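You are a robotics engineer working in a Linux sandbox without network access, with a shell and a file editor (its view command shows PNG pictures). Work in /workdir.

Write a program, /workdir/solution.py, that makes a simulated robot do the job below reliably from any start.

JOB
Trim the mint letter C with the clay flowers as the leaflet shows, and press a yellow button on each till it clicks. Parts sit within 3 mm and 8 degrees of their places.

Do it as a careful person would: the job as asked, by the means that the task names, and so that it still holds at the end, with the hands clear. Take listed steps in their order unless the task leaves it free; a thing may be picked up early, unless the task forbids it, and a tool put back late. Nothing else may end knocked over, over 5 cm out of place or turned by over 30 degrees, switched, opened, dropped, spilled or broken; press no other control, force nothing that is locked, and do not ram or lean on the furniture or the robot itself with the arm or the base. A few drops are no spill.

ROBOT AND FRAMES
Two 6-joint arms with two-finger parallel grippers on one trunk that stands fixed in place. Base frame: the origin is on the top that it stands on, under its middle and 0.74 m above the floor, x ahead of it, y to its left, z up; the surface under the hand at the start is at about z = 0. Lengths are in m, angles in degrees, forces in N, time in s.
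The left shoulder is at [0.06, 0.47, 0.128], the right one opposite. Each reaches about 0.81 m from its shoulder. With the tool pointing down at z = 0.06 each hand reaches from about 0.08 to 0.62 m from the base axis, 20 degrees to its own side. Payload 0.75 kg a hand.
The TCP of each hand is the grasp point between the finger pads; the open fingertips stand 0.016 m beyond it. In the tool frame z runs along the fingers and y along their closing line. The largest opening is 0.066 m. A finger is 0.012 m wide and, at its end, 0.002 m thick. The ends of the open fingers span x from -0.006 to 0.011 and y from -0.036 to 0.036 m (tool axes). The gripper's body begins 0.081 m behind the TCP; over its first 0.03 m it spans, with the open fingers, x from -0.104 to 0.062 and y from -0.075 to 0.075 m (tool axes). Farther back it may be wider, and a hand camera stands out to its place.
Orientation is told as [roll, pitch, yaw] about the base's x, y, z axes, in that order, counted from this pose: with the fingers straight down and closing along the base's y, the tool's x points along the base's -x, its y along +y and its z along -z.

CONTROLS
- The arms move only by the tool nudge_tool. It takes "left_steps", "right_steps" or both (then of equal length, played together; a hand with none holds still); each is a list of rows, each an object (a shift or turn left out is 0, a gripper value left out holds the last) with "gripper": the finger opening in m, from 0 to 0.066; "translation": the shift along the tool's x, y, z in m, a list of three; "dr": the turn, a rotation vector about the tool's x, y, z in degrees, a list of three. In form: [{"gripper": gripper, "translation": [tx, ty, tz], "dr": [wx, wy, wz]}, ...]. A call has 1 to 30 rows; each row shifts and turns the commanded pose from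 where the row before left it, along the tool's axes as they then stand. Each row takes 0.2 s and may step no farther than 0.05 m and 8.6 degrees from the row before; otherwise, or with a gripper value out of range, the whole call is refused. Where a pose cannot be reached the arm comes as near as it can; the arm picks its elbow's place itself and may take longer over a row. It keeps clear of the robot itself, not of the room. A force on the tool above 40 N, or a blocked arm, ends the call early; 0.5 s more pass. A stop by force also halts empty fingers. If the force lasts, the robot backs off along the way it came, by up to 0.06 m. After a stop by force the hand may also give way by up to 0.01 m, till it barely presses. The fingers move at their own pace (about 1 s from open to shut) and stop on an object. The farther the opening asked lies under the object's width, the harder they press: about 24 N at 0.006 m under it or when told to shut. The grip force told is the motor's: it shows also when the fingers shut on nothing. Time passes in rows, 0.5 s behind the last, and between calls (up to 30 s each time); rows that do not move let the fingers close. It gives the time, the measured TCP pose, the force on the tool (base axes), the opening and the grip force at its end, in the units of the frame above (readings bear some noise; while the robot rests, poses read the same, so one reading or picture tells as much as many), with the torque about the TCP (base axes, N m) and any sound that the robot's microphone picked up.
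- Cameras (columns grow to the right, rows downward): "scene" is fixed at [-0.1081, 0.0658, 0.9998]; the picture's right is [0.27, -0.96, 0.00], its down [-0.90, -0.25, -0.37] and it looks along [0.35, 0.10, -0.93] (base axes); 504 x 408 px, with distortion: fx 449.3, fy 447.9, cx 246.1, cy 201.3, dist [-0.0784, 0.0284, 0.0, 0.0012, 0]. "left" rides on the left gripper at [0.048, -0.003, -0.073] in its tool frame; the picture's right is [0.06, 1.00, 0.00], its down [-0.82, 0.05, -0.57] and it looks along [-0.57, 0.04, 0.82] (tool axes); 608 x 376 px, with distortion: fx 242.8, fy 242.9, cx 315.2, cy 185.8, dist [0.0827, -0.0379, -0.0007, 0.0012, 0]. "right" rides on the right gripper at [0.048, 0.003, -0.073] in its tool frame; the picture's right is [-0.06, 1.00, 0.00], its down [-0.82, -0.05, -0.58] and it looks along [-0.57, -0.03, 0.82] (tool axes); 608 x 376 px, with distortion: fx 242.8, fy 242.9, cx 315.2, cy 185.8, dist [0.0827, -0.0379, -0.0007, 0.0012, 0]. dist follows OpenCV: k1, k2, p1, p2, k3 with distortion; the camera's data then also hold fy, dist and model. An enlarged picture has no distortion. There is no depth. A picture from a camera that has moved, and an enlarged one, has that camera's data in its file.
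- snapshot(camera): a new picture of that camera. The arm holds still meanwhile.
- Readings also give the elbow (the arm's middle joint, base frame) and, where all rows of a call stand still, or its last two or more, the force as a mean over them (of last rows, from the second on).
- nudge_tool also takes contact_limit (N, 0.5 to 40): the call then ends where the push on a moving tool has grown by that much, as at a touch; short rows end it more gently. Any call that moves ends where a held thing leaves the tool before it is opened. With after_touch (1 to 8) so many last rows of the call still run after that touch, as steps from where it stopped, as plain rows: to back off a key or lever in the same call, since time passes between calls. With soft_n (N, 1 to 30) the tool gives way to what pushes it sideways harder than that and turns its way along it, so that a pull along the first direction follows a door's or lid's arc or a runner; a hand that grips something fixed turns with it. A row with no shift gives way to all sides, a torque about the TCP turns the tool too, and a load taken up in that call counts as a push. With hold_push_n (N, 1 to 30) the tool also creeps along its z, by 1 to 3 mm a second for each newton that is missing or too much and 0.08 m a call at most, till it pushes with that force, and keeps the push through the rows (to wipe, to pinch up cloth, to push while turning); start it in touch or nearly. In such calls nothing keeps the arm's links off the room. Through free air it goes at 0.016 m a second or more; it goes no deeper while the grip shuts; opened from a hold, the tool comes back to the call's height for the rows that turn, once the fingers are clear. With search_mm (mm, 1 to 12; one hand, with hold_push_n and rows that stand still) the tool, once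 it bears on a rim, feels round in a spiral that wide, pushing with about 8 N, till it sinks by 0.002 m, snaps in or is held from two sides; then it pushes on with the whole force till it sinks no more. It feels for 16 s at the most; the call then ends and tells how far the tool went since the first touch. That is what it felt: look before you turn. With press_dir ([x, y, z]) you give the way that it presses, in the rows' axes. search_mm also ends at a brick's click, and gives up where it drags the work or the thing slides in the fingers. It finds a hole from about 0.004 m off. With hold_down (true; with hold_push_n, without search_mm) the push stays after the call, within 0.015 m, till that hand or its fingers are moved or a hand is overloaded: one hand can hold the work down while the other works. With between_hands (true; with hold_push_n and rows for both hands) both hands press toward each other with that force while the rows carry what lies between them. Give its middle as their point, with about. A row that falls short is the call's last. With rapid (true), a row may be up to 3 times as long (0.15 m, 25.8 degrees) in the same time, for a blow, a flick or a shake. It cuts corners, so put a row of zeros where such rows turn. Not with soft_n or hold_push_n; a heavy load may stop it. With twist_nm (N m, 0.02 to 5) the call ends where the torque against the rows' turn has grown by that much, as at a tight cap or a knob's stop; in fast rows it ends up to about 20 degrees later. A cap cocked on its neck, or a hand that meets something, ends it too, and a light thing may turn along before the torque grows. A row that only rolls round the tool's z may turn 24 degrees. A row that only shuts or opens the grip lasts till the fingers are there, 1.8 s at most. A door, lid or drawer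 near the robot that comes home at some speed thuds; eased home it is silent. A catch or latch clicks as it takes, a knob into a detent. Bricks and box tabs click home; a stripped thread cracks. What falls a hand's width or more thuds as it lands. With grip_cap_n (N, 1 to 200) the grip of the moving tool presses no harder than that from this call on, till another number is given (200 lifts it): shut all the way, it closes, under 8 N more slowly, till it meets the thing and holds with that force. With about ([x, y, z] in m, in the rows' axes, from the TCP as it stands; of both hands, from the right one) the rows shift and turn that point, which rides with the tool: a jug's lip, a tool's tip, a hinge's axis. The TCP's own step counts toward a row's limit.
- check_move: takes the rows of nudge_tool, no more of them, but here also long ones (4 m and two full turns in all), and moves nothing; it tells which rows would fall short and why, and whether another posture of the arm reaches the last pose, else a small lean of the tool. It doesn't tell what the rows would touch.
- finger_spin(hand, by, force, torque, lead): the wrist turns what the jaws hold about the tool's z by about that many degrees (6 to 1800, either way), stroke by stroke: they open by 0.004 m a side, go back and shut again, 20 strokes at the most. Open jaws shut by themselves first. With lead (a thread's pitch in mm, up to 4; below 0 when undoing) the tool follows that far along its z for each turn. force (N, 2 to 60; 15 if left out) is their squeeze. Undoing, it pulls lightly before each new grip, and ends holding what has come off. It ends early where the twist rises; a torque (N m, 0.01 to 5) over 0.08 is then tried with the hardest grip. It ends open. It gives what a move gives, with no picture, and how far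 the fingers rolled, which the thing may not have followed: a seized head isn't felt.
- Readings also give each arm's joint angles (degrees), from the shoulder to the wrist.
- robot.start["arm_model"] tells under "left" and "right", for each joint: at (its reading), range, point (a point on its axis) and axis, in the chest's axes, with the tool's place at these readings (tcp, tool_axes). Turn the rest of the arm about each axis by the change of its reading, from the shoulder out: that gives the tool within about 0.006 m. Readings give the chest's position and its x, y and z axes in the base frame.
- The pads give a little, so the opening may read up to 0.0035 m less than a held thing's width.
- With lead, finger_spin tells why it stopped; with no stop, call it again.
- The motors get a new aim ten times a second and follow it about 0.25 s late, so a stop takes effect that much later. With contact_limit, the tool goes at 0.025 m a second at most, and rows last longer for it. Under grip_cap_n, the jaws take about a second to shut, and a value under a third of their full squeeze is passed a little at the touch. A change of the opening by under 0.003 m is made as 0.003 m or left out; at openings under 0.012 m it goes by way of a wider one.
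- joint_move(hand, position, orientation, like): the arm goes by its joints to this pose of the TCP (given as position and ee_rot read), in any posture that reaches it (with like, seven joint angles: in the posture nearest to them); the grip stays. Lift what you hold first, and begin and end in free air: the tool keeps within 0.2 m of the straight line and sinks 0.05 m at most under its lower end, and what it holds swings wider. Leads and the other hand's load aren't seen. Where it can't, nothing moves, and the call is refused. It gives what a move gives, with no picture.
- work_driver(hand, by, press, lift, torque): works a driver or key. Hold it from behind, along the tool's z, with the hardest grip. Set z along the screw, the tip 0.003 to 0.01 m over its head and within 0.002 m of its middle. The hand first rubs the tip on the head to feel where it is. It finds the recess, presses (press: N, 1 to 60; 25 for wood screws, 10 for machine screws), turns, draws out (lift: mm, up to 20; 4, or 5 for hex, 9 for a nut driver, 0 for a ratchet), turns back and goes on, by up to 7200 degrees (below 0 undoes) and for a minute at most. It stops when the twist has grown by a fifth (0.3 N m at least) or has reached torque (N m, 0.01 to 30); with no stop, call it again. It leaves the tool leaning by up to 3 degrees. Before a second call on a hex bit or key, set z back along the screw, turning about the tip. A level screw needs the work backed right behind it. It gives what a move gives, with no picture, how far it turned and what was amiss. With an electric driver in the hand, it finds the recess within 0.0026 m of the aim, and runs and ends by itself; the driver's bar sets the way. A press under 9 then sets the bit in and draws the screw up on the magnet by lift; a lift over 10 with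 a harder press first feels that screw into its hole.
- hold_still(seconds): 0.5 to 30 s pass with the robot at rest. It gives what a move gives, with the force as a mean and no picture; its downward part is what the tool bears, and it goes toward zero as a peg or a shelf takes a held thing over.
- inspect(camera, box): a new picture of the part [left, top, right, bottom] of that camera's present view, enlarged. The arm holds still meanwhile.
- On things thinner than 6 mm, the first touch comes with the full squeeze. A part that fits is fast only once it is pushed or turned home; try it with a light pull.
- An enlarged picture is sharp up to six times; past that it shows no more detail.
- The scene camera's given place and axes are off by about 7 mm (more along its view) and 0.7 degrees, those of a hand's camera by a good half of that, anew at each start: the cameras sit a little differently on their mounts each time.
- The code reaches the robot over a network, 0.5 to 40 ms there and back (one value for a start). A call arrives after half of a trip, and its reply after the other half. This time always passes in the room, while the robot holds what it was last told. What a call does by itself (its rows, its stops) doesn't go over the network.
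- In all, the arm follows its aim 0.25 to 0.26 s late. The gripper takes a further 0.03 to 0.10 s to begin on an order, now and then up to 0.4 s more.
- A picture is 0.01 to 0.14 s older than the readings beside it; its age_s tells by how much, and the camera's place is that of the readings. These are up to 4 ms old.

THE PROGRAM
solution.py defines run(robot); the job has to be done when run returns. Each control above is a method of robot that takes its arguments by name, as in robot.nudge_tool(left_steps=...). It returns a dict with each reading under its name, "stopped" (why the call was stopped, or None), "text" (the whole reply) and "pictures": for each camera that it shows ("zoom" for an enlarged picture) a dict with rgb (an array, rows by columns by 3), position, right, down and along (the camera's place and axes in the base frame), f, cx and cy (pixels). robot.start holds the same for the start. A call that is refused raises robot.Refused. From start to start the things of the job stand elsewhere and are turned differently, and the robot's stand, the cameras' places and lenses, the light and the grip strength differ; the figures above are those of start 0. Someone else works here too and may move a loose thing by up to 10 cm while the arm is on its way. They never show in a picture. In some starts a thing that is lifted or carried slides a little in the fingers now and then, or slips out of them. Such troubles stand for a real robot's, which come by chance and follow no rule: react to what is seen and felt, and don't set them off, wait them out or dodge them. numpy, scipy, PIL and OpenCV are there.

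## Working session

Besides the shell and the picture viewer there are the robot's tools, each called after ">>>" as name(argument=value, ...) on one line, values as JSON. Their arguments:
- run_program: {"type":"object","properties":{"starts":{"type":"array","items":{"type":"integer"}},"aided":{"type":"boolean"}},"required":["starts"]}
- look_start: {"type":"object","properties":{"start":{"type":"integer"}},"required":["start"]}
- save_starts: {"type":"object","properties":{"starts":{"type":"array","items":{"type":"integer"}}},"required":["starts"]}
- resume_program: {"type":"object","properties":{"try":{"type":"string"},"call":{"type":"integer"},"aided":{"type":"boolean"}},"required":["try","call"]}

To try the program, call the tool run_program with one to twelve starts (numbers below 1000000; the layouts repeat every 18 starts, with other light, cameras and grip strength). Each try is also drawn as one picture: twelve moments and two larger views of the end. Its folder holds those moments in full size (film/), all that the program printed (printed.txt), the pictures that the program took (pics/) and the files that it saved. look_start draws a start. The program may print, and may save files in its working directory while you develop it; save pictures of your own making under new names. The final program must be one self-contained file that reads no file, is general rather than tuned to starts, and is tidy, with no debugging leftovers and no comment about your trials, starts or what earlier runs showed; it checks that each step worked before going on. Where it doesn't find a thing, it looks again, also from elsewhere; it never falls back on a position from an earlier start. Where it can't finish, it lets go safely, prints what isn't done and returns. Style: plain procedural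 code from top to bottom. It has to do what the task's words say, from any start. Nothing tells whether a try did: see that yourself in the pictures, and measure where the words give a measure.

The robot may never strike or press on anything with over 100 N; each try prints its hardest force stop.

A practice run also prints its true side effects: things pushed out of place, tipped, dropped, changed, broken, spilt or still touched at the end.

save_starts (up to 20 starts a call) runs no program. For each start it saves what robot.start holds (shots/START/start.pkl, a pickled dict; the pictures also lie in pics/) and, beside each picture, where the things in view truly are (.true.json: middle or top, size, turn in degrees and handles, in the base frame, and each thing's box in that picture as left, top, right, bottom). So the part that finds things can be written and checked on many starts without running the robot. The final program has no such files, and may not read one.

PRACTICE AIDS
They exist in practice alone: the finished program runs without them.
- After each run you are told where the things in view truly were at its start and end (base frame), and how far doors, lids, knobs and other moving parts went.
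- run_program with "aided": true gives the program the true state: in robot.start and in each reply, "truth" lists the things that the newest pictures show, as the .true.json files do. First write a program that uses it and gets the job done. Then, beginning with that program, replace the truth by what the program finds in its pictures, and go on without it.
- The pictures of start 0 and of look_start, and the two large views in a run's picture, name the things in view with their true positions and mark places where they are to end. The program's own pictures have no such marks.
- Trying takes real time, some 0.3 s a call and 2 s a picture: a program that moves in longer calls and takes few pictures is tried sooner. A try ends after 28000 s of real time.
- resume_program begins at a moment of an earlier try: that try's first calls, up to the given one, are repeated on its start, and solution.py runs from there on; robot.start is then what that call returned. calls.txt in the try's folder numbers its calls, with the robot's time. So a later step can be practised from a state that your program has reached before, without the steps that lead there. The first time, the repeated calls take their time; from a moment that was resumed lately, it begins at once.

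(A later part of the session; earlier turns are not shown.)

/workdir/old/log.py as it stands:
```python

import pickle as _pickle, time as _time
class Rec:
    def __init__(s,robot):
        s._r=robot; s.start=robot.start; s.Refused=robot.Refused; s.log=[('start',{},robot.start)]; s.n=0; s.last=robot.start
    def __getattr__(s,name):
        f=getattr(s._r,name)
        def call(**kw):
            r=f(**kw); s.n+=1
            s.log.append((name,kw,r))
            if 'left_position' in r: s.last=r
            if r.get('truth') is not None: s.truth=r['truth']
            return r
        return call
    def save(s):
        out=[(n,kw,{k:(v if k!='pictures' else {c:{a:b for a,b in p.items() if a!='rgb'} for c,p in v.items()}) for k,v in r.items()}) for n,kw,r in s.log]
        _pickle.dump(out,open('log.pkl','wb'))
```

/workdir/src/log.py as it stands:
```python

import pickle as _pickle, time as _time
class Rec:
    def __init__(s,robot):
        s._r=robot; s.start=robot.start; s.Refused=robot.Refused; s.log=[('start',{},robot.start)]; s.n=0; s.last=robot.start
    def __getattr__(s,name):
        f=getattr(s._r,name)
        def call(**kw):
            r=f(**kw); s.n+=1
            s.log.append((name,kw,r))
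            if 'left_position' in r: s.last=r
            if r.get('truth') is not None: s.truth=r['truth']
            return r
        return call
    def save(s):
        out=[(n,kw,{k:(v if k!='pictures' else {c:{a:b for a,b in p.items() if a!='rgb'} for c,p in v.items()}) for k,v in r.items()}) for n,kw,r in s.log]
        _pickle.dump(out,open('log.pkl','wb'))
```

```bash
cd /workdir && cat src/c_arm.py src/d_find.py
```

```text
# ---- Arms ----

JOINTS = [0, 1, 3, 4, 5, 6]
FINGERTIPS = frame(None, (0.004, 0, 0.014))


def new_arm(robot, hand, faults):
    """faults holds the estimated errors of the six joint readings and the sag of shoulder and elbow."""
    start = robot.start
    model = start["arm_model"][hand]
    chest = frame(squared_up(start["chest axes"]), start["chest position"])
    axes = np.array(model["axis"])[JOINTS] @ chest[:3, :3].T
    arm = {"robot": robot, "hand": hand, "faults": faults, "zero": np.radians(model["at"])[JOINTS],
           "axes": axes / norm(axes, axis=1)[:, None], "points": apply(chest, np.array(model["point"])[JOINTS]),
           "tool": chest @ frame(squared_up(model["tool_axes"]), model["tcp"]) @ FINGERTIPS,
           "lag": np.zeros((2, 6)), "way": np.zeros(6, int), "aim": None}
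    arm["shoulder"] = arm["points"][1]
    take_readings(arm, start)
    arm["read mount"] = arm["mount"] = inv(arm["read pose"]) @ view_of(start["pictures"][hand])["camera"]
    return arm


def forward(arm, joints, faults=None):
    """The hand's pose and Jacobian at these joint readings: as it is read or, with faults, as it truly is."""
    angles = joints - arm["zero"]
    if faults is not None:
        angles = angles + faults[:6]
        angles[1:3] += faults[6:] * np.sin([joints[1] + 0.2, joints[1] + joints[2]])
    pose, axes, points = np.eye(4), [], []
    for axis, point, angle in zip(arm["axes"], arm["points"], angles):
        axes.append(pose[:3, :3] @ axis)
        points.append(apply(pose, point))
        rotation = turn(axis * angle)
        pose = pose @ frame(rotation, point - rotation @ point)
    pose = pose @ arm["tool"]
    return pose, np.hstack([np.cross(axes, pose[:3, 3] - points), axes]).T


def inverse(arm, goal, joints, faults=None):
    for _ in range(30):
        pose, jacobian = forward(arm, joints, faults)
        error = pose_error(goal, pose)
        if norm(error) < 2e-5:
            break
        step = np.linalg.solve(jacobian.T @ jacobian + 1e-6 * np.eye(6), jacobian.T @ error)
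        joints = joints + step / max(1, np.abs(step).max() / 0.3)
    return joints


def hand_of(arm):
    return forward(arm, arm["joints"], arm["faults"])[0]


def take_readings(arm, reply):
    hand = arm["hand"]
    rotation = Rotation.from_euler("xyz", reply[hand + "_ee_rot"], degrees=True).as_matrix()
    arm["read pose"] = frame(rotation @ POINTING_DOWN, reply[hand + "_position"]) @ FINGERTIPS
    arm["joints"] = inverse(arm, arm["read pose"], np.radians(reply[hand + "_joint angles"])[JOINTS])
    arm["opening"] = reply[hand + "_gripper_width"]
    return reply


def command(arm, rows, **options):
    return take_readings(arm, arm["robot"].nudge_tool(**{arm["hand"] + "_steps": rows}, **options))


def reset_aim(arm):
    """Commands the pose that the arm has, so that the commanded pose is known."""
    aim = forward(arm, arm["joints"] + usual_lag(arm, arm["joints"]).mean(0))[0]
    tool = aim @ inv(FINGERTIPS)
    orientation = Rotation.from_matrix(tool[:3, :3] @ POINTING_DOWN).as_euler("xyz", degrees=True)
    take_readings(arm, arm["robot"].joint_move(hand=arm["hand"], position=tool[:3, 3].tolist(),
                                               orientation=orientation.tolist(),
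                                               like=np.insert(np.degrees(arm["joints"]), 2, 0).tolist()))
    arm["aim"] = aim


def usual_lag(arm, joints):
    """How far each joint's aim has to lead it, for falling and for rising angles."""
    reach = norm((forward(arm, joints)[0][:3, 3] - arm["shoulder"])[:2])
    return np.radians([[-0.1, -0.6 - 3.5 * reach, -0.6, -0.1, -0.2, -0.15],
                       [0.13, 0.15 - 0.9 * reach, -0.05, 0.07, 0.2, 0.2]])


def send(arm, aims, grip=None):
    """Takes the commanded pose through these poses."""
    rows = []
    for aim in aims:
        step = FINGERTIPS @ inv(arm["aim"]) @ aim @ inv(FINGERTIPS)
        parts = int(max(norm(step[:3, 3]) / 0.048, norm(turn_of(step[:3, :3])) / 0.148)) + 1
        part = turn_of(step[:3, :3]) / parts
        rows += [{"translation": (turn(-k * part) @ step[:3, 3] / parts).tolist(), "dr": np.degrees(part).tolist()}
                 for k in range(parts)]
        arm["aim"] = aim
    if grip is not None:
        rows[0]["gripper"] = float(min(grip, OPEN))
    for first in range(0, len(rows), 30):
        reply = command(arm, rows[first:first + 30])
        if reply["stopped"]:
            arm["aim"] = arm["read pose"] if "now the measured" in reply["stopped"] else None
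            raise RuntimeError(f"the {arm['hand']} arm was stopped: {reply['stopped']}")
    return reply


def follow(arm, path, grip=None):
    """Takes the joints through these readings, each led by its lag in the way that it turns, and learns the lag."""
    aims, last, way = [], arm["joints"], arm["way"]
    lead = inverse(arm, arm["aim"], last) - last
    moved = np.zeros(6, bool)
    for joints in path:
        turning = np.abs(joints - last) > np.radians(0.02)
        way = np.where(turning, joints > last, way)
        lead = np.where(turning, (usual_lag(arm, joints) + arm["lag"])[way, range(6)], lead)
        last = np.where(turning, joints, last)
        moved |= turning
        aims.append(forward(arm, joints + lead)[0])
    reply = send(arm, aims, grip)
    short = np.where(moved, path[-1] - arm["joints"], 0).clip(-0.01, 0.01)
    arm["lag"][way, range(6)] += 0.7 * short
    arm["lag"][1 - way, range(6)] += 0.2 * short
    arm["way"] = way
    return reply


def posture_of(arm, pose):
    """A hand pose as bearing and distance from the shoulder, height, wrist roll and two leans."""
    offset = pose[:2, 3] - arm["shoulder"][:2]
    bearing = np.arctan2(offset[1], offset[0])
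    yaw, pitch, roll = Rotation.from_matrix(pose[:3, :3] @ POINTING_DOWN).as_euler("ZYX")
    return np.array([bearing, norm(offset), pose[2, 3], wrap(yaw - bearing), pitch, roll])


def pose_of(arm, posture):
    bearing, distance, height, twist, pitch, roll = posture
    rotation = Rotation.from_euler("ZYX", [bearing + twist, pitch, roll]).as_matrix() @ POINTING_DOWN
    return frame(rotation, arc(distance, height, [bearing])[0] + arm["shoulder"] * [1, 1, 0])


def go(arm, goal, grip=None, pace=0.035):
    """Moves the hand to a pose, easing in and out, at most pace a row."""
    if arm["aim"] is None:
        reset_aim(arm)
    start = posture_of(arm, hand_of(arm))
    change = posture_of(arm, goal) - start
    size = max(norm(change[:3] * [start[1], 1, 1]) / pace, norm([change[0] + change[3], *change[4:]]) / 0.13,
               abs(change[3]) / 0.15, 1e-3)
    count = int(np.ceil(size + 2 * min(1, size ** 0.5)))
    ramp = np.minimum(np.minimum(np.arange(count) + 1, 0.5 * (count - np.arange(count)) ** 1.5), 2.5)
    path = [arm["joints"]]
    for share in np.cumsum(ramp) / ramp.sum():
        path.append(inverse(arm, pose_of(arm, start + share * change), path[-1], arm["faults"]))
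    return follow(arm, path[1:], grip)


def set_grip(arm, opening, **options):
    return command(arm, [{"gripper": float(np.clip(opening, 0, OPEN))}], **options)


# ---- Locating things ----

CELL = 0.002
MAP_ORIGIN = np.array([-0.16, -0.6])
MAP = np.dstack(np.meshgrid(MAP_ORIGIN[0] + CELL * np.arange(460), MAP_ORIGIN[1] + CELL * np.arange(600)))
FAULT_DOUBT = np.radians([0.7, 1, 1, 2, 2.5, 3, 0.8, 0.8])
FAULT_DRIFT = np.radians([0.03, 0.04, 0.05, 0.12, 0.12, 0.15, 0, 0])
PETAL_STARTS = [np.radians([0, 0, 0, 0, 0, yaw]) for yaw in (0, -10, 10)]


def new_job(robot):
    """The state holds each arm's faults and the letter's x, y and yaw; doubt is its covariance."""
    state = np.zeros(19)
    return {"robot": robot, "state": state, "doubt": np.diag(np.r_[FAULT_DOUBT, FAULT_DOUBT, 1, 1, 1] ** 2),
            "arms": {hand: new_arm(robot, hand, state[8 * k:8 * k + 8]) for k, hand in enumerate(HANDS)},
            "letter seen": False, "leaflet": None, "loose": [], "flowers": {}, "buttons": set()}


def letter_of(state):
    return upright([*state[16:18], LETTER_HEIGHT], state[18])


def loosen_letter(job, length, degrees):
    job["doubt"][16:, 16:] += np.diag([length, length, np.radians(degrees)]) ** 2


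def look(arm, around=None, size=0.0):
    """A picture from the hand's camera, with the fingers masked; enlarged if a point in its frame is given."""
    if around is None:
        picture = arm["robot"].snapshot(camera=arm["hand"])["pictures"][arm["hand"]]
    else:
        lens = view_of(arm["robot"].start["pictures"][arm["hand"]])
        half = size / 2 * lens["focus"][0] / around[2]
        middle = np.clip(project(lens, around), half, np.array(lens["clear"].shape[::-1]) - half)
        box = np.r_[middle - half, middle + half].astype(int).tolist()
        picture = arm["robot"].inspect(camera=arm["hand"], box=box)["pictures"]["zoom"]
    view = view_of(picture)
    arm["joints"] = inverse(arm, view["camera"] @ inv(arm["read mount"]), arm["joints"])
    return without_fingers(dict(view, arm=arm, joints=arm["joints"], opening=arm["opening"]))


def without_fingers(view):
    bodies = []
    for side in (1, -1):
        outer, tip, near, far, inner = finger_corners(view["opening"], side)
        outer, inner, aside = tip + 2.1 * (outer - tip), far + 4.7 * (inner - far), np.array([0, 0.12 * side, 0])
        bodies += [[tip, near, far, inner, outer], [outer, inner, inner + aside, outer + aside]]
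    view = dict(view, clear=np.ones_like(view["clear"]))
    return hiding(view, *apply_each(inv(view["arm"]["mount"]), bodies))


def apply_each(pose, bodies):
    return [apply(pose, body) for body in bodies]


def camera_of(view, state=None):
    """Where the camera truly stood."""
    arm = view["arm"]
    faults = arm["faults"] if state is None else state[8 * HANDS.index(arm["hand"]):][:8]
    return forward(arm, view["joints"], faults)[0] @ arm["mount"]


def calibrate_mount(arm, views):
    """Finds how the camera sits on the hand from the fingertips, which stay dark in all the views."""
    view = dict(views[0], rgb=np.percentile([v["rgb"] for v in views], 70, axis=0).astype(np.float32),
                clear=np.ones_like(views[0]["clear"]))
    starts = [np.array([x, 0, z, 0, 0, 0]) for x in (-0.004, 0.004) for z in (-0.005, 0.005)]
    found = fit(view, finger_shape(view["opening"]), "dark", inv(arm["read mount"]), spread_of(0.005, 0.2), 0.006, starts)
    if found["share"] > 0.8:
        arm["mount"] = inv(found["pose"])
    return found["share"] > 0.8


def observe(job, view, kind, colour, place_of, slack, reach, starts=(np.zeros(6),), needed=0.6):
    """Fits a thing expected at place_of(state) and corrects the state by it, as in a Kalman filter.

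    Returns the thing's pose, or None if the picture doesn't show it there.
    """
    state, first = job["state"], 8 * HANDS.index(view["arm"]["hand"])
    guess = inv(camera_of(view)) @ place_of(state)
    slopes = np.zeros((6, len(state)))
    for k in [*range(first, first + 8), 16, 17, 18]:
        changed = state + 1e-4 * np.eye(len(state))[k]
        slopes[:, k] = pose_error(inv(camera_of(view, changed) @ guess) @ place_of(changed), np.eye(4)) / 1e-4
    doubt = job["doubt"].copy()
    doubt[first:first + 8, first:first + 8] += np.diag(FAULT_DRIFT ** 2)
    spread = slopes @ doubt @ slopes.T + slack
    found = fit(view, SHAPES[kind], colour, guess, spread, reach, starts)
    if found["share"] < needed or found["count"] < 25 or found["shift"] @ inv(spread) @ found["shift"] > 40:
        return None
    gain = doubt @ slopes.T @ inv(spread)
    state += gain @ found["shift"]
    job["doubt"] = doubt - gain @ (spread - found["spread"]) @ gain.T
    return camera_of(view) @ found["pose"]


def overhead(view, height):
    """For each cell of the map, its pixel in the view and whether the view shows it."""
    points = apply(inv(camera_of(view)), np.dstack([MAP, np.full(MAP.shape[:2], height)]))
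    pixels = project(view, points).astype(np.float32)
    return pixels, sample_mask(view["clear"], pixels) & (points[..., 2] > 0.02)


def best_match(image, template_at, yaws):
    """The score, place and yaw at which a template, a function of points in its own frame, suits the map best."""
    best = (-np.inf, None, None)
    for yaw in yaws:
        template = template_at(yaw).astype(np.float32)
        half = len(template) // 2
        padded = cv2.copyMakeBorder(image.astype(np.float32), half, half, half, half, cv2.BORDER_CONSTANT)
        _, score, _, cell = cv2.minMaxLoc(cv2.matchTemplate(padded, template, cv2.TM_CCORR))
        if score > best[0]:
            best = (score, MAP_ORIGIN + CELL * np.array(cell), yaw)
    return best


def template_points(size, yaw):
    line = CELL * np.arange(-int(size / 2 / CELL), int(size / 2 / CELL) + 1)
    return np.dstack(np.meshgrid(line, line)) @ turn(UP * yaw)[:2, :2]


def beside_letter(points):
    """How far points in the letter's frame lie outside its outline."""
    return norm(points[..., None, :2] - SPINE[:, :2], axis=-1).min(-1) - STROKE


def track_letter(job, view):
    """The letter's pose in a view that shows it about where it is expected."""
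    letter = inv(camera_of(view)) @ letter_of(job["state"])
    flowers = [circle(WIDTH[size] / 2, 0.005, 12) + PEGS[peg] for peg, size in job["flowers"].items()]
    return observe(job, hiding(view, *apply_each(letter, flowers)), "letter", "mint", letter_of,
                   spread_of(0.0001, 0.1), 0.008)


def find_letter(job, view):
    """Searches a whole view for the letter."""
    pixels, seen = overhead(view, LETTER_HEIGHT)
    mint = sample_mask(shows(view, "mint"), pixels) & seen
    table = sample_mask(shows(view, "white") | (view["colour"] < 0), pixels) & seen
    paper = table & (sample(view["rgb"][..., 1].copy(), pixels) > 170)
    if mint.sum() * CELL ** 2 < 0.003:
        return None

    def template_at(yaw):
        gap = beside_letter(template_points(0.24, yaw))
        return np.where(gap < 0, 1, np.where(gap < 0.012, -0.5, 0))

    _, place, yaw = best_match(mint * 1.0 - table - paper * 0.5, template_at, np.radians(np.arange(0, 360, 6)))
    kept = job["state"].copy(), job["doubt"].copy()
    job["state"][16:] = *place, yaw
    loosen_letter(job, 0.1, 30)
    found = track_letter(job, view)
    if found is None:
        job["state"][:], job["doubt"] = kept
    job["letter seen"] |= found is not None
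    return found


def find_leaflet(job, views):
    """Finds the middle of the bright sheet's lower edge, with x pointing behind it."""
    total, count = 0, 1e-6
    for view in views:
        pixels, seen = overhead(view, 0.002)
        paper = shows(view, "white") & (view["rgb"][..., 1] > 1.5 * np.median(view["rgb"][..., 1][view["clear"] > 0]))
        total, count = total + np.where(sample_mask(paper, pixels), 1, -1) * seen, count + seen

    def template_at(yaw):
        x, y = np.abs(template_points(0.5, yaw) - [0.012, 0]).transpose(2, 0, 1)
        sheet = (x < 0.012) & (y < LEAFLET_WIDTH / 2)
        before = (template_points(0.5, yaw)[..., 0] < 0.008) & (x < 0.036) & (y < LEAFLET_WIDTH / 2 + 0.03) & ~sheet
        return sheet / sheet.sum() - before / before.sum()

    score, place, yaw = best_match(total / count, template_at, np.radians(np.arange(-45, 46, 1.5)))
    if score > 0.7:
        job["leaflet"] = upright([*place, 0], yaw)
    return score


def leaflet_shadow(job, eye):
    """The part of the map that the leaflet hides from a point."""
    back = LEAFLET_HEIGHT * np.tan(LEAFLET_LEAN)
    corners = apply(job["leaflet"], [[x, side * (LEAFLET_WIDTH / 2 + 0.008), z] for side in (1, -1)
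                                     for x, z in ((-0.004, 0), (back, LEAFLET_HEIGHT), (LEAFLET_DEPTH, 0))])
    shadow = eye[:2] + (corners - eye)[:, :2] * eye[2] / np.maximum(eye[2] - corners[:, 2:], 0.005)
    hull = cv2.convexHull(np.round((shadow - MAP_ORIGIN) / CELL).astype(np.int32))
    return cv2.fillConvexPoly(np.zeros(MAP.shape[:2], np.uint8), hull, 1) > 0


def spot_parts(job, view):
    """The blobs in a view that look like loose flowers or buttons."""
    pixels, seen = overhead(view, 0.005)
    eye = camera_of(view)[:3, 3]
    seen &= ~leaflet_shadow(job, eye) & (norm(MAP - eye[:2], axis=2) < 2.2 * eye[2])
    light = sample(view["rgb"][..., 2].copy(), pixels)
    ground = cv2.medianBlur(np.where(seen, light, np.median(light[seen])).astype(np.uint8), 51) * 1.0
    border = cv2.dilate((~seen).astype(np.uint8), np.ones((3, 3))) > 0
    letter, parts = letter_of(job["state"]), []
    for colour in ("white", "pink", "purple", "yellow"):
        mask = sample_mask(shows(view, colour), pixels) & seen
        if colour == "white":
            mask &= light > np.minimum(1.45 * ground, 0.5 * ground + 120) + 5
        mask = cv2.morphologyEx(mask.astype(np.uint8), cv2.MORPH_OPEN, np.ones((2, 2)), anchor=(0, 0))
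        for contour in cv2.findContours(mask, cv2.RETR_EXTERNAL, cv2.CHAIN_APPROX_NONE)[0]:
            if len(contour) < 14:
                continue
            hull = cv2.convexHull(contour)
            cell, axes, _ = cv2.minAreaRect(hull)
            width, length = CELL * (np.sort(axes) + 0.7)
            place, height = MAP_ORIGIN + CELL * np.array(cell), 0.0
            on_top = eye + (np.r_[place, 0.005] - eye) * (eye[2] - LETTER_HEIGHT - 0.005) / (eye[2] - 0.005)
            in_letter = apply(inv(letter), on_top)
            if beside_letter(in_letter) < 0:
                place, height, width = on_top[:2], LETTER_HEIGHT, width * (eye[2] - on_top[2]) / (eye[2] - 0.005)
            kind = "button" if colour == "yellow" else "large" if width > 0.0415 else "small"
            placed = job["buttons"] if kind == "button" else job["flowers"]
            if height and any(norm((in_letter - PEGS[peg])[:2]) < 0.02 for peg in placed):
                continue
            filled = cv2.fillConvexPoly(np.zeros_like(mask), hull, 1) > 0
            misfit = abs(np.log(width / WIDTH[kind])) + 1 - mask[filled].mean()
            cut = border[contour[:, 0, 1], contour[:, 0, 0]].mean() > 0.05
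            if misfit < 0.45 and length < (2.4 if kind == "button" else 1.5) * WIDTH[kind]:
                parts.append({"kind": kind, "colour": colour, "place": np.r_[place, height],
                              "doubt": misfit + 0.3 * cut + norm(place - eye[:2]) / 2 + eye[2] / 2})
    return parts


def note_parts(job, parts):
    """Adds spotted parts to those known; of two sightings of one part the surer one stays."""
    for part in parts:
        same = [known for known in job["loose"] if known["colour"] == part["colour"]
                and norm((known["place"] - part["place"])[:2]) < 0.015 + WIDTH[part["kind"]] / 2]
        if not same:
            job["loose"].append(part)
        elif part["doubt"] < same[0]["doubt"]:
            same[0].update(part)
```

```bash
cd /workdir && cat src/e_plan.py src/f_act.py src/z_log.py
```

```text
# ---- Planning ----

LEANS = np.radians([0, -8, 8, -16, 16, -24, 24, -32, 32])
SHARE = np.linspace(0, 1, 9)[:, None]


def hand_points(opening):
    """Points all over the fingers, the camera and the gripper's body."""
    fingers = [[x, side * (opening / 2 + y), -up] for up in (0, 0.01, 0.02, 0.03, 0.045, 0.06, 0.08)
               for x in (-0.005 - 0.37 * up, 0, 0.005 + 0.18 * up) for y in (0, 0.001 + 0.5 * up) for side in (1, -1)]
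    camera = [[x, y, z] for x, z in ((0.061, -0.075), (0.076, -0.094)) for y in (-0.022, 0, 0.022)]
    body = [[x, y, z] for x in np.linspace(-0.108, 0.06, 7) for y in np.linspace(-0.075, 0.075, 7)
            for z in (-0.095, -0.13, -0.19)]
    return np.array(fingers + camera + body)


def beside_post(points, centre, radius, top):
    return np.maximum(norm(points[:, :2] - centre, axis=1) - radius, points[:, 2] - top)


def tall_gap(job, points):
    """How far points keep from the leaflet, the robot's mast and its shoulders."""
    pole = np.outer(np.maximum(points[:, 2] - 0.09, 0), [-0.34, 0])
    gaps = [beside_post(points, [-0.004, 0], 0.05, 0.05), beside_post(points, [0, 0], 0.032, 0.105),
            beside_post(points, pole, 0.018, 1)]
    gaps += [beside_post(points, arm["shoulder"][:2], 0.065, 0.2) for arm in job["arms"].values()]
    if job["leaflet"] is not None:
        x, y, z = apply(inv(job["leaflet"]), points).T
        front = z * np.sin(LEAFLET_LEAN) - x * np.cos(LEAFLET_LEAN)
        gaps.append(np.max([front, np.abs(y) - LEAFLET_WIDTH / 2, x - LEAFLET_DEPTH, z - LEAFLET_HEIGHT], 0))
    return np.min(gaps)


def low_gap(job, points, place):
    """How far points keep from the letter and from the loose parts other than the one at this place."""
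    local = apply(inv(letter_of(job["state"])), points[points[:, 2] < 0.1])
    gaps = [beside_post(local, peg[:2], 0.009, 0.024).min() for peg in PEGS]
    if place[2] < LETTER_HEIGHT / 2:
        gaps.append(np.maximum(beside_letter(local), local[:, 2] - 0.005).min())
    gaps += [beside_post(points, part["place"][:2], WIDTH[part["kind"]] / 2, part["place"][2] + 0.012).min()
             for part in job["loose"] if 0.02 < norm(part["place"] - place) < 0.12]
    return min(gaps)


def strain(arm, hand):
    """How awkward a hand pose is for the arm."""
    wrist = hand[:3, 3] - 0.214 * hand[:3, 2] - arm["shoulder"]
    twist = abs(posture_of(arm, hand)[3])
    return (max(0, (norm(wrist) - 0.47) / 0.04) ** 2 + 100 * (norm(wrist) > 0.585)
            + max(0, (0.18 - norm(wrist[:2])) / 0.03) ** 2 + 0.05 * twist + 100 * (twist > 2.8))


def grip_of(kind, lean):
    """The hand's pose in a part's frame. On a flower each finger comes between two petals."""
    return frame(turn(UP * np.pi / 12) @ turn([0, lean, 0]) @ POINTING_DOWN, UP * (0.002 + 0.004 * abs(np.sin(lean))))


def best_turn(job, arm, kind, place, grip, on_peg):
    """Of the poses that look the same for a part at this place, the best for this grip: its cost, and the pose."""
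    count = 24 if kind == "button" else 12
    body, options = hand_points(WIDTH[kind] + 0.012), []
    for k in range(count):
        part = place @ upright([0, 0, 0], 2 * np.pi * k / count)
        hand = part @ grip
        cost = strain(arm, hand)
        if cost < 100:
            points = apply(hand, body)
            cost += np.exp(min(5, (0.022 - tall_gap(job, points)) / 0.006))
            if on_peg:
                inward = job["state"][16:18] - place[:2, 3]
                cost += 1.5 * (1 - hand[:2, 0] @ inward / norm(inward) / norm(hand[:2, 0]))
            else:
                cost += np.exp(min(5, (0.01 - low_gap(job, points, place[:3, 3])) / 0.004))
        options.append((cost, part))
    return min(options, key=lambda option: option[0])


def best_carry(job, arm, kind, source, target, on_peg):
    """The cost of carrying a part from one place to another, and the best lean of the hand for it."""
    options = []
    for lean in LEANS:
        grip = grip_of(kind, lean)
        cost = (lean / 0.35) ** 2 + best_turn(job, arm, kind, source, grip, False)[0]
        if cost < min([100] + [option[0] for option in options]):
            options.append((cost + best_turn(job, arm, kind, target, grip, on_peg)[0], lean))
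    return min(options, default=(np.inf, 0.0))


def free_spot(job, part):
    """A clear place on the table that both arms reach well."""
    spots = np.array([[x, y, 0] for x in np.arange(0.1, 0.36, 0.01) for y in np.arange(-0.12, 0.121, 0.01)])
    others = np.array([other["place"] for other in job["loose"] if other is not part] + [[0, 0, 0]])
    room = np.minimum(norm(spots[:, None] - others, axis=2).min(1) - 0.025,
                      beside_letter(apply(inv(letter_of(job["state"])), spots)))
    room = np.minimum(room, [tall_gap(job, spot[None] + 0.1 * UP) - 0.07 for spot in spots])
    far = np.max([norm((spots - arm["shoulder"])[:, :2], axis=1) for arm in job["arms"].values()], 0)
    return upright(spots[np.argmin(np.exp((0.06 - room) / 0.01) + (np.maximum(far - 0.5, 0) / 0.04) ** 2)])


def plan_carry(job, part, seat):
    """The arm and lean that take a part to its seat, or else to a spot from which the other arm can."""
    source, kind, options = upright(part["place"]), part["kind"], []
    for arm in job["arms"].values():
        cost, lean = best_carry(job, arm, kind, source, seat, True)
        options.append((cost, arm, lean, None))
    if min(option[0] for option in options) > 6:
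        spot = free_spot(job, part)
        onward = min(best_carry(job, arm, kind, spot, seat, True)[0] for arm in job["arms"].values())
        for arm in job["arms"].values():
            cost, lean = best_carry(job, arm, kind, source, spot, False)
            options.append((cost + onward + 2, arm, lean, spot))
    cost, arm, lean, spot = min(options, key=lambda option: option[0])
    if cost > 150:
        raise RuntimeError(f"no arm reaches the {part['colour']} part and its peg")
    return arm, lean, spot


def travel(job, arm, goal, grip=None):
    """Takes the hand over the low things and round the tall ones to a pose. The other arm is parked first."""
    for other in job["arms"].values():
        if other is not arm and job.get("working") is other:
            park(job, other)
    job["working"] = arm
    start, end = posture_of(arm, hand_of(arm)), posture_of(arm, goal)
    lifted, over = start.copy(), end.copy()
    lifted[2], over[2] = max(start[2], TRAVEL_HEIGHT), max(end[2], TRAVEL_HEIGHT)
    drawn_in = [np.r_[posture[0], min(posture[1], 0.26), posture[2:]] for posture in (lifted, over)]
    level = [np.r_[posture[:3], other[3:]] for posture, other in ((lifted, over), (over, lifted))]
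    body = hand_points(max(arm["opening"], grip or 0))

    def gap_along(route):
        postures = np.vstack([a + SHARE * (b - a) for a, b in zip(route, route[1:])])
        return tall_gap(job, np.vstack([apply(pose_of(arm, posture), body) for posture in postures]))

    routes = [[lifted, *between, over] for between in ([], level[:1], level[1:], drawn_in[:1], drawn_in[1:], drawn_in)]
    enough = min(0.03, gap_along([lifted, lifted]), gap_along([over, over])) - 0.003
    route = next((route for route in routes if gap_along(route) > enough), None) or max(routes, key=gap_along)
    if start[2] < TRAVEL_HEIGHT - 0.01:
        go(arm, pose_of(arm, lifted))
    for posture in route[1:]:
        go(arm, pose_of(arm, posture), grip)
    if end[2] < over[2]:
        go(arm, goal)


def park(job, arm):
    job["working"] = None
    travel(job, arm, pose_of(arm, [0, 0.22, 0.2, 0, 0, 0]))
    job["working"] = None


# ---- Looking round ----

def sweep(job, arm, distance, bearing):
    """Pictures of the table all round, from high above a point on the arm's own side."""
    twists = np.radians([-150, -90, -30, 30, 90, 150])
    views = []
    for twist in twists if posture_of(arm, hand_of(arm))[3] < 0 else twists[::-1]:
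        travel(job, arm, pose_of(arm, [-bearing * np.sign(arm["shoulder"][1]), distance, 0.22, twist, 0, 0]), OPEN)
        views.append(look(arm))
    return views


def locate_letter(job, view):
    """The letter's pose, if the view shows it: where it was, or elsewhere."""
    found = track_letter(job, view) if job["letter seen"] else None
    return find_letter(job, view) if found is None else found


def study_letter(job, arm):
    """Looks at the letter from two sides, as near as the arm gets with ease."""
    bearing, distance = posture_of(arm, letter_of(job["state"]) @ frame(POINTING_DOWN))[:2]
    seen = False
    for twist, back in ((-0.5, 0.04), (0.5, 0.1)):
        goal = pose_of(arm, [bearing, min(distance - back, 0.5), 0.15, twist, 0, 0])
        if tall_gap(job, apply(goal, hand_points(OPEN))) > 0.02:
            travel(job, arm, goal, OPEN)
            seen |= locate_letter(job, look(arm)) is not None
    return seen


def survey(job):
    """Calibrates the cameras and arms and finds the letter, the leaflet and the loose parts."""
    arms = sorted(job["arms"].values(), key=lambda arm: abs(hand_of(arm)[1, 3]))
    job["working"], views = arms[1], []
    for distance, bearing in ((0.35, 0.95), (0.3, 0.6), (0.38, 1.15)):
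        for arm in arms:
            own = sweep(job, arm, distance, bearing)
            arm["calibrated"] = arm.get("calibrated") or calibrate_mount(arm, own)
            views += [without_fingers(view) for view in own]
        for view in sorted(views, key=lambda view: -view["clear"][shows(view, "mint")].sum(dtype=int)):
            if not job["letter seen"]:
                find_letter(job, view)
        find_leaflet(job, views)
        if job["letter seen"] and job["leaflet"] is not None and all(arm["calibrated"] for arm in arms):
            break
    else:
        raise RuntimeError("the letter, the leaflet or the fingertips could not be made out")
    for arm in arms[::-1]:
        study_letter(job, arm)
    for view in views:
        track_letter(job, view)
    find_leaflet(job, views)
    for view in views:
        note_parts(job, spot_parts(job, view))


# ---- Handling the parts ----

def seat_of(letter, kind, peg):
    """The pose in which a part is to end on its peg."""
    return letter @ upright(PEGS[peg] + UP * (FLOWER_HEIGHT if kind == "button" else 0))


def like(pose, model, kind):
    """Of the poses that look the same for a part, the one turned most nearly like the model."""
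    yaw = yaw_of(inv(pose) @ model)
    return pose @ upright([0, 0, 0], yaw if kind == "button" else yaw - wrap(yaw, np.pi / 6))


def close_look(arm, pose):
    """An enlarged picture of a part that lies about at this pose."""
    return look(arm, apply(inv(hand_of(arm) @ arm["mount"]) @ pose, 0.005 * UP), 0.07)


def measure_part(job, view, part, pose, reach):
    """The pose of a part that rests level near this pose, or None."""
    slack = spread_of([0.05, 0.05, 0.001], [1.5, 1.5, 20])
    starts = PETAL_STARTS[:1 if part["kind"] == "button" else 3]
    return observe(job, view, part["kind"], part["colour"], lambda state: pose, slack, reach, starts, 0.7)


def sight_part(job, arm, part):
    """Looks for a part from above. Returns its pose, or None if it doesn't lie where it was seen."""
    view = look(arm)
    spotted = spot_parts(job, view)
    near = [other for other in spotted if other["colour"] == part["colour"]
            and norm(other["place"] - part["place"]) < 0.05]
    job["loose"] = [other for other in job["loose"] if other is not part]
    note_parts(job, spotted)
    for other in sorted(near, key=lambda other: norm(other["place"] - part["place"])) + [part]:
        pose = measure_part(job, view, part, upright(other["place"]), 0.003)
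        if pose is not None:
            return pose
    return None


def pick_up(job, arm, part, lean):
    """Grips a part and lifts it. Returns the part's pose in the camera's frame."""
    kind, grip = part["kind"], grip_of(part["kind"], lean)
    pose = best_turn(job, arm, kind, upright(part["place"]), grip, False)[1]
    travel(job, arm, raised(pose @ grip, TRAVEL_HEIGHT), OPEN)
    pose = sight_part(job, arm, part)
    if pose is None:
        raise RuntimeError(f"the {part['colour']} part is not where it was seen")
    pose = best_turn(job, arm, kind, upright(pose[:3, 3], yaw_of(pose)), grip, False)[1]
    travel(job, arm, raised(pose @ grip, 0.02), WIDTH[kind] + 0.012)
    for height in (0.006, 0.0, None, None):
        found = measure_part(job, close_look(arm, pose), part, pose, 0.004)
        if found is None:
            raise RuntimeError(f"the {part['colour']} part was lost from sight")
        pose = like(upright(found[:3, 3], yaw_of(found)), pose, kind)
        error = (inv(pose @ grip) @ hand_of(arm))[:3, 3]
        dbg('pick', height, pose[:3, 3] * 1e3, error * 1e3)
        if height is None and np.all(np.abs(error) < [0.0012, 0.0015, 0.0008]):
            break
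        go(arm, raised(pose @ grip, height or 0.0), pace=0.01)
    held = inv(hand_of(arm) @ arm["mount"]) @ found
    reply = set_grip(arm, WIDTH[kind] - 0.008)
    dbg('grip', arm['opening'], reply[arm['hand'] + '_grip_force'])
    go(arm, raised(hand_of(arm), 0.02), pace=0.01)
    return measure_held(arm, part, like(held, inv(arm["mount"]) @ inv(grip), kind))


def measure_held(arm, part, held):
    """The pose of the part in the hand, in the camera's frame."""
    view = look(arm, apply(held, 0.005 * UP), 0.03 + 0.8 * WIDTH[part["kind"]])
    found = fit(view, SHAPES[part["kind"]], part["colour"], held, spread_of(0.002, [3, 3, 5]), 0.003)
    dbg('held', found['share'], found['count'], found['shift'][:3] * 1e3, np.degrees(found['shift'][3:]), arm['opening'])
    if found["share"] < 0.6:
        raise RuntimeError(f"the {part['colour']} part is not in the fingers")
    return found["pose"]


def offset_from_seat(job, arm, part, held, peg):
    """The seat's pose and the held part's offset from it, as seen now."""
    view = hiding(look(arm), apply(held, SHAPES[part["kind"]]["points"]))
    letter = track_letter(job, view)
    if letter is None:
        raise RuntimeError("the letter is not where it was seen")
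    pose = camera_of(view) @ held
    seat = like(seat_of(letter, part["kind"], peg), pose, part["kind"])
    return seat, inv(seat) @ pose


def line_up(job, arm, part, held, peg):
    """Brings the held part just over its peg. Returns the seat and the part's pose in the camera's frame."""
    kind = part["kind"]
    tip = PEG_HEIGHT - (FLOWER_HEIGHT if kind == "button" else 0)
    seat = best_turn(job, arm, kind, seat_of(letter_of(job["state"]), kind, peg), inv(arm["mount"] @ held), True)[1]
    travel(job, arm, raised(seat, TRAVEL_HEIGHT - seat[2, 3]) @ inv(arm["mount"] @ held))
    for step in range(10):
        if step in (0, 2):
            held = measure_held(arm, part, held)
        seat, offset = offset_from_seat(job, arm, part, held, peg)
        dbg('align', offset[:3, 3] * 1e3, np.degrees(turn_of(offset[:3, :3])))
        if step >= 2 and norm(offset[:2, 3]) < (0.0004 if kind == "button" else 0.0008) and offset[2, 3] < tip + 0.004:
            break
        go(arm, raised(seat, tip + (0.008 if step == 0 else 0.0025)) @ inv(arm["mount"] @ held), pace=0.01)
    return seat, held


def let_go(arm, kind):
    set_grip(arm, WIDTH[kind] + 0.01)
    go(arm, raised(hand_of(arm), 0.03), pace=0.015)


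def thread_flower(job, arm, part, held, peg):
    seat, held = line_up(job, arm, part, held, peg)
    for height in (0.01, 0.001):
        go(arm, raised(seat, height) @ inv(arm["mount"] @ held), pace=0.005)
        loosen_letter(job, 0.001, 0.5)
        held = measure_held(arm, part, held)
        seat, offset = offset_from_seat(job, arm, part, held, peg)
        dbg('thread', offset[:3, 3] * 1e3, np.degrees(turn_of(offset[:3, :3])))
    let_go(arm, part["kind"])
    job["flowers"][peg] = part["kind"]


import pickle as _pickle, time as _time, traceback as _tb
class Rec:
    def __init__(s,robot):
        s._r=robot; s.start=robot.start; s.Refused=robot.Refused; s.log=[('start',{},robot.start)]; s.n=0; s.last=robot.start; s.truth=robot.start.get('truth'); s.notes=[]
    def __getattr__(s,name):
        f=getattr(s._r,name)
        def call(**kw):
            r=f(**kw); s.n+=1
            s.log.append((name,kw,r))
            if 'left_position' in r: s.last=r
            if r.get('truth') is not None: s.truth=r['truth']
            return r
        return call
    def save(s):
        out=[(n,kw,{k:(v if k!='pictures' else {c:{a:b for a,b in p.items() if a!='rgb'} for c,p in v.items()}) for k,v in r.items()}) for n,kw,r in s.log]
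        _pickle.dump(out,open('log.pkl','wb')); _pickle.dump(s.notes,open('notes.pkl','wb'))
np.set_printoptions(suppress=True,linewidth=200,precision=2)
ROBOT=None
def dbg(*a):
    print(getattr(ROBOT,'n',''),*[round(float(x),4) if isinstance(x,(float,np.floating)) else x for x in a])
```

```bash
cd /workdir && cat dev.py t2.py t3.py mont.py; ls runs; cat runs/012_start3/printed.txt | head -30
```

```text
import json,pickle,glob,sys,types,os
for _f in sorted(glob.glob('/workdir/src/[a-y]_*.py')): exec(compile(open(_f).read(),_f,'exec'))
from scipy.optimize import least_squares
from mont import mont
np.set_printoptions(suppress=True,linewidth=200,precision=2)
def loadpic(f):
    p=json.load(open(f[:-4]+'.json')); p['rgb']=cv2.imread(f)[:,:,::-1].copy(); return p
def draw(view,shape,colour,pose,z=2,im=None):
    if im is None: im=cv2.resize(view['rgb'][:,:,::-1].astype(np.uint8),None,fx=z,fy=z,interpolation=cv2.INTER_CUBIC)
    px,n,pull=outline(view,shape,pose)
    if len(px)==0: return im
    sc=norm(pull[:,:3],axis=1)*1e-3
    off=edge_offsets(edge_layers(view,colour),px,n,1.5+0.5*sc)
    for p,o,s in zip(px,off,sc):
        cv2.circle(im,tuple(np.round(((p+0.5)*z-0.5)*8).astype(int)),8,(255,0,0) if abs(o)<0.6+0.3*s else (0,0,255),-1,cv2.LINE_AA,3)
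    return im
def load_log(d):
    log=pickle.load(open(d+'/log.pkl','rb')); files=sorted(glob.glob(d+'/pics/*.png'),key=lambda f:(int(os.path.basename(f).split('_')[0]),f)); k=0
    for i,(n,kw,r) in enumerate(log):
        for c in sorted(r.get('pictures') or {}):
            if k<len(files):
                assert files[k].endswith(c+'.png'),(files[k],c,i); r['pictures'][c]['file']=files[k]; k+=1
    return log
def with_rgb(r):
    for p in (r.get('pictures') or {}).values():
        if 'rgb' not in p: p['rgb']=cv2.imread(p['file'])[:,:,::-1].copy()
    return r
class Done(BaseException): pass
class Replay:
    def __init__(s,d,upto=10**9):
        s.log=load_log(d); s.start=with_rgb(s.log[0][2]); s.n=0; s.Refused=KeyError; s.upto=upto; s.truth=s.start.get('truth'); s.notes=[]; s.last=s.start
    def __getattr__(s,name):
        def call(**kw):
            s.n+=1
            if s.n>=len(s.log) or s.n>s.upto or s.log[s.n][0]!=name: raise Done(s.n,name)
            r=with_rgb(s.log[s.n][2])
            if r.get('truth') is not None: s.truth=r['truth']
            if 'left_position' in r: s.last=r
            return r
        return call
    def save(s): pass

def run(robot):
    global ROBOT
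    ROBOT=robot=robot if type(robot).__name__=='Replay' else Rec(robot)
    try:
        job=new_job(robot); survey(job)
        dbg('state',np.degrees(job['state'][:16]),job['state'][16:18]*1e3,len(job['loose']))
        for peg,kind,colour in DESIGN[:1]+DESIGN[3:4]+[(4,'button','yellow')]:
            part=min([p for p in job['loose'] if p['kind']==kind and p['colour']==colour],key=lambda p:p['doubt'])
            arm,lean,spot=plan_carry(job,part,seat_of(letter_of(job['state']),kind,peg))
            dbg('plan',kind,colour,arm['hand'],np.degrees(lean),spot)
            held=pick_up(job,arm,part,lean)
            if kind!='button': thread_flower(job,arm,part,held,peg)
            else: line_up(job,arm,part,held,peg)
    except Exception: print(_tb.format_exc()[-500:])
    robot.save()

def run(robot):
    robot=Rec(robot); s=robot.start
    R=Rotation.from_euler('xyz',s['right_ee_rot'],degrees=True).as_matrix()@POINTING_DOWN
    d=(R.T@-UP).tolist()
    def show(r): print(r['t'],np.array(r['right_position'])*1e3,r['right_ee_rot'],r['right_force'],r['right_gripper_width'],r['stopped'],[ (k,r[k]) for k in r if k not in s],r['text'][:330].split('t:')[0])
    show(s)
    for F in (3,8,14,20,26):
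        r=robot.nudge_tool(right_steps=[{}]*8,hold_push_n=F,press_dir=d); show(r)
        robot.snapshot(camera='right'); robot.inspect(camera='right',box=[265,100,365,200])
        print([(t['name'][:7],t['centre'],t['tilt']) for t in robot.truth if abs(t['centre'][0]-0.243)<0.02 and t['centre'][2]>0.02 or 'letter' in t['name']])
    print(r['text'])
    robot.save()
import sys,cv2,numpy as np
def mont(ims,out,cols=3,scale=1.0):
    H=max(i.shape[0] for i in ims);W=max(i.shape[1] for i in ims)
    ims=[cv2.copyMakeBorder(i,0,H-i.shape[0],0,W-i.shape[1],cv2.BORDER_CONSTANT) for i in ims]
    while len(ims)%cols: ims.append(np.zeros_like(ims[0]))
    m=np.vstack([np.hstack(ims[r:r+cols]) for r in range(0,len(ims),cols)])
    if scale!=1: m=cv2.resize(m,None,fx=scale,fy=scale,interpolation=cv2.INTER_AREA if scale<1 else cv2.INTER_CUBIC)
    cv2.imwrite(out,m)
if __name__=='__main__':
    ims=[]
    for f in sys.argv[4:]:
        i=cv2.imread(f); cv2.putText(i,f.split('/')[-1][:-4],(4,14),0,0.5,(0,255,255),1); ims.append(i)
    mont(ims,sys.argv[1],int(sys.argv[2]),float(sys.argv[3]))
002_start6
003_start6
004_start6
005_start6
006_start6
007_start18
007_start19
007_start20
007_start21
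007_start22
007_start23
007_start24
007_start25
007_start26
008_start27
008_start28
008_start29
008_start30
008_start31
008_start32
008_start33
008_start34
008_start35
009_start0
009_start1
009_start2
009_start3
009_start4
009_start5
010_start5
011_start0
011_start3
012_start3
172.6 [238.5 -20.5  65.6] [1.1, 7.7, -166.8] [2.3, 2.7, 3.2] 0.0148 None [] 
174.7 [237.6 -21.3  55.6] [1.3, 7.7, -166.8] [0.9, 4.3, 9.9] 0.0148 None [('left_mean force', [3.18, -0.12, 0.04]), ('right_mean force', [1.27, 3.67, 6.62]), ('heard', 'snap')] 
[('pegged ', [0.311, -0.027, 0.024], 0), ('large c', [0.243, -0.022, 0.036], 0), ('small c', [0.258, -0.072, 0.036], 0), ('flower ', [0.242, -0.022, 0.047], 1)]
176.9 [237.7 -21.2  55.5] [1.3, 7.8, -166.8] [1.7, 7.6, 13.3] 0.015 None [('left_mean force', [2.94, -0.05, -0.13]), ('right_mean force', [0.39, 4.34, 12.75])] 
[('pegged ', [0.311, -0.027, 0.024], 0), ('large c', [0.243, -0.022, 0.036], 0), ('small c', [0.258, -0.072, 0.036], 0), ('flower ', [0.242, -0.022, 0.047], 1)]
179.1 [238.8 -19.4  55.4] [0.7, 8.2, -166.8] [0.5, 3.8, 18.0] 0.015 None [('left_mean force', [2.79, -0.3, -0.27]), ('right_mean force', [0.98, 6.28, 16.78])] 
[('pegged ', [0.312, -0.026, 0.024], 0), ('large c', [0.244, -0.02, 0.036], 0), ('small c', [0.258, -0.07, 0.036], 0), ('flower ', [0.243, -0.02, 0.047], 1)]
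181.3 [238.9 -18.6  54.8] [0.2, 8.6, -166.9] [0.5, 5.5, 23.9] 0.0148 None [('left_mean force', [2.6, -0.06, 0.01]), ('right_mean force', [0.5, 5.58, 22.71])] 
[('pegged ', [0.312, -0.025, 0.024], 0), ('large c', [0.244, -0.019, 0.036], 0), ('small c', [0.258, -0.069, 0.036], 0), ('flower ', [0.243, -0.019, 0.047], 0)]
183.5 [239.8 -16.5  54.7] [-0.6, 9.2, -167.0] [1.1, 5.8, 31.8] 0.015 None [('left_mean force', [2.57, 0.01, -0.08]), ('right_mean force', [0.2, 4.44, 29.46])] 
[('pegged ', [0.314, -0.023, 0.024], 0), ('large c', [0.245, -0.016, 0.036], 0), ('small c', [0.259, -0.067, 0.036], 0), ('flower ', [0.244, -0.017, 0.047], 0)]
t: 183.5
left_position: [0.2728, 0.4692, 0.2189]
left_ee_rot: [-1.1, 1.3, 3.7]
left_force: [1.3, 0.4, -0.9]
left_mean force: [2.57, 0.01, -0.08]
left_wrist_torque: [-0.02, -0.02, 0.01]
left_gripper_width: 0.0441
left_grip_force: 0.2
left_joint angles: [-0.9, -26.9, 0.0, 117.6, 1.2, 90.6, 2.7]
left_elbow: [-0.0229, 0.469, 0.423]
right_position: [0.2398, -0.0165, 0.0547]
right_ee_rot: [-0.6, 9.2, -167.0]
right_force: [1.1, 5.8, 31.8]
right_mean force: [0.2, 4.44, 29.46]
right_wrist_torque: [-0.55, 0.15, -0.19]
right_gripper_width: 0.015
right_grip_force: 23.0
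right_joint angles: [71.4, 27.6, 0.0, 84.9, -8.5, 62.5, -118.1]
right_elbow: [0.1209, -0.2881, 0.366]
```

```bash
cd /workdir && mv src/log.py old/log_old.py; ls v | head -50; ls start0/pics; cat start0/pics/000_scene.true.json 2>/dev/null | head -c 3000; ls shots | head -40
```

```text
a.png
b.png
scenes0.png
scenes1.png
000_left.json
000_left.png
000_right.json
000_right.png
000_scene.json
000_scene.png
0
1
10
11
12
13
14
15
16
17
2
3
4
5
6
7
8
9
```

View /workdir/start0/pics/000_scene.png

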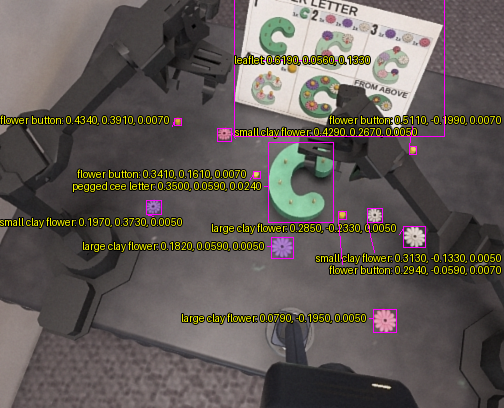

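```bash
cd /workdir && ls runs/002_start6/pics runs/007_start18/pics | head -60; cat shots/0/pics/000_scene.true.json | head -c 1500
```

```text
runs/002_start6/pics:
000_left.json
000_left.png
000_right.json
000_right.png
000_scene.json
000_scene.png
001_zoom.json
001_zoom.png
003_zoom.json
003_zoom.png
004_zoom.json
004_zoom.png
005_zoom.json
005_zoom.png
006_zoom.json
006_zoom.png
007_left.json
007_left.png

runs/007_start18/pics:
000_left.json
000_left.png
000_right.json
000_right.png
000_scene.json
000_scene.png
004_left.json
004_left.png
005_right.json
005_right.png
006_scene.json
006_scene.png
{"time_s": 0.0, "things": [{"name": "pegged cee letter", "centre": [0.35, 0.059, 0.024], "size": [0.142, 0.196, 0.048], "yaw": -90.0, "tilt": 0, "foot_top_z": [0.0, 0.048], "box": [268, 142, 333, 222]}, {"name": "large clay flower", "centre": [0.285, -0.233, 0.005], "size": [0.049, 0.049, 0.009], "yaw": 111.0, "tilt": 0, "foot_top_z": [0.0, 0.009], "box": [403, 226, 425, 247]}, {"name": "small clay flower", "centre": [0.429, 0.267, 0.005], "size": [0.034, 0.034, 0.009], "yaw": 32.0, "tilt": 0, "foot_top_z": [0.0, 0.009], "box": [217, 128, 231, 141]}, {"name": "large clay flower", "centre": [0.182, 0.059, 0.005], "size": [0.049, 0.049, 0.009], "yaw": -80.0, "tilt": 0, "foot_top_z": [0.0, 0.009], "box": [271, 237, 293, 258]}, {"name": "small clay flower", "centre": [0.313, -0.133, 0.005], "size": [0.034, 0.034, 0.009], "yaw": 3.0, "tilt": 0, "foot_top_z": [0.0, 0.009], "box": [367, 208, 382, 222]}, {"name": "large clay flower", "centre": [0.079, -0.195, 0.005], "size": [0.049, 0.049, 0.009], "yaw": -42.0, "tilt": 0, "foot_top_z": [0.0, 0.009], "box": [373, 309, 396, 332]}, {"name": "small clay flower", "centre": [0.197, 0.373, 0.005], "size": [0.034, 0.034, 0.009], "yaw": 74.0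, "tilt": 0, "foot_top_z": [0.0, 0.009], "box": [146, 200, 161, 214]}, {"name": "flower button", "centre": [0.294, -0.059, 0.007], "size": [0.016, 0.016, 0.013], "yaw": 125.0, "tilt": 0, "foot_top_z": [0.0, 0.013], "box": [338, 211, 346, 219]}, {"name": "flower button", "centre": [0.434, 0.391, 0.007], "si
```

```bash
cd /workdir && python3 mont.py v/a.png 2 1.0 runs/002_start6/pics/001_zoom.png runs/002_start6/pics/003_zoom.png runs/002_start6/pics/004_zoom.png runs/002_start6/pics/005_zoom.png runs/002_start6/pics/006_zoom.png; python3 -c "
import cv2;print(cv2.imread('/workdir/v/a.png').shape)"
```

```text
(1224, 1008, 3)
```

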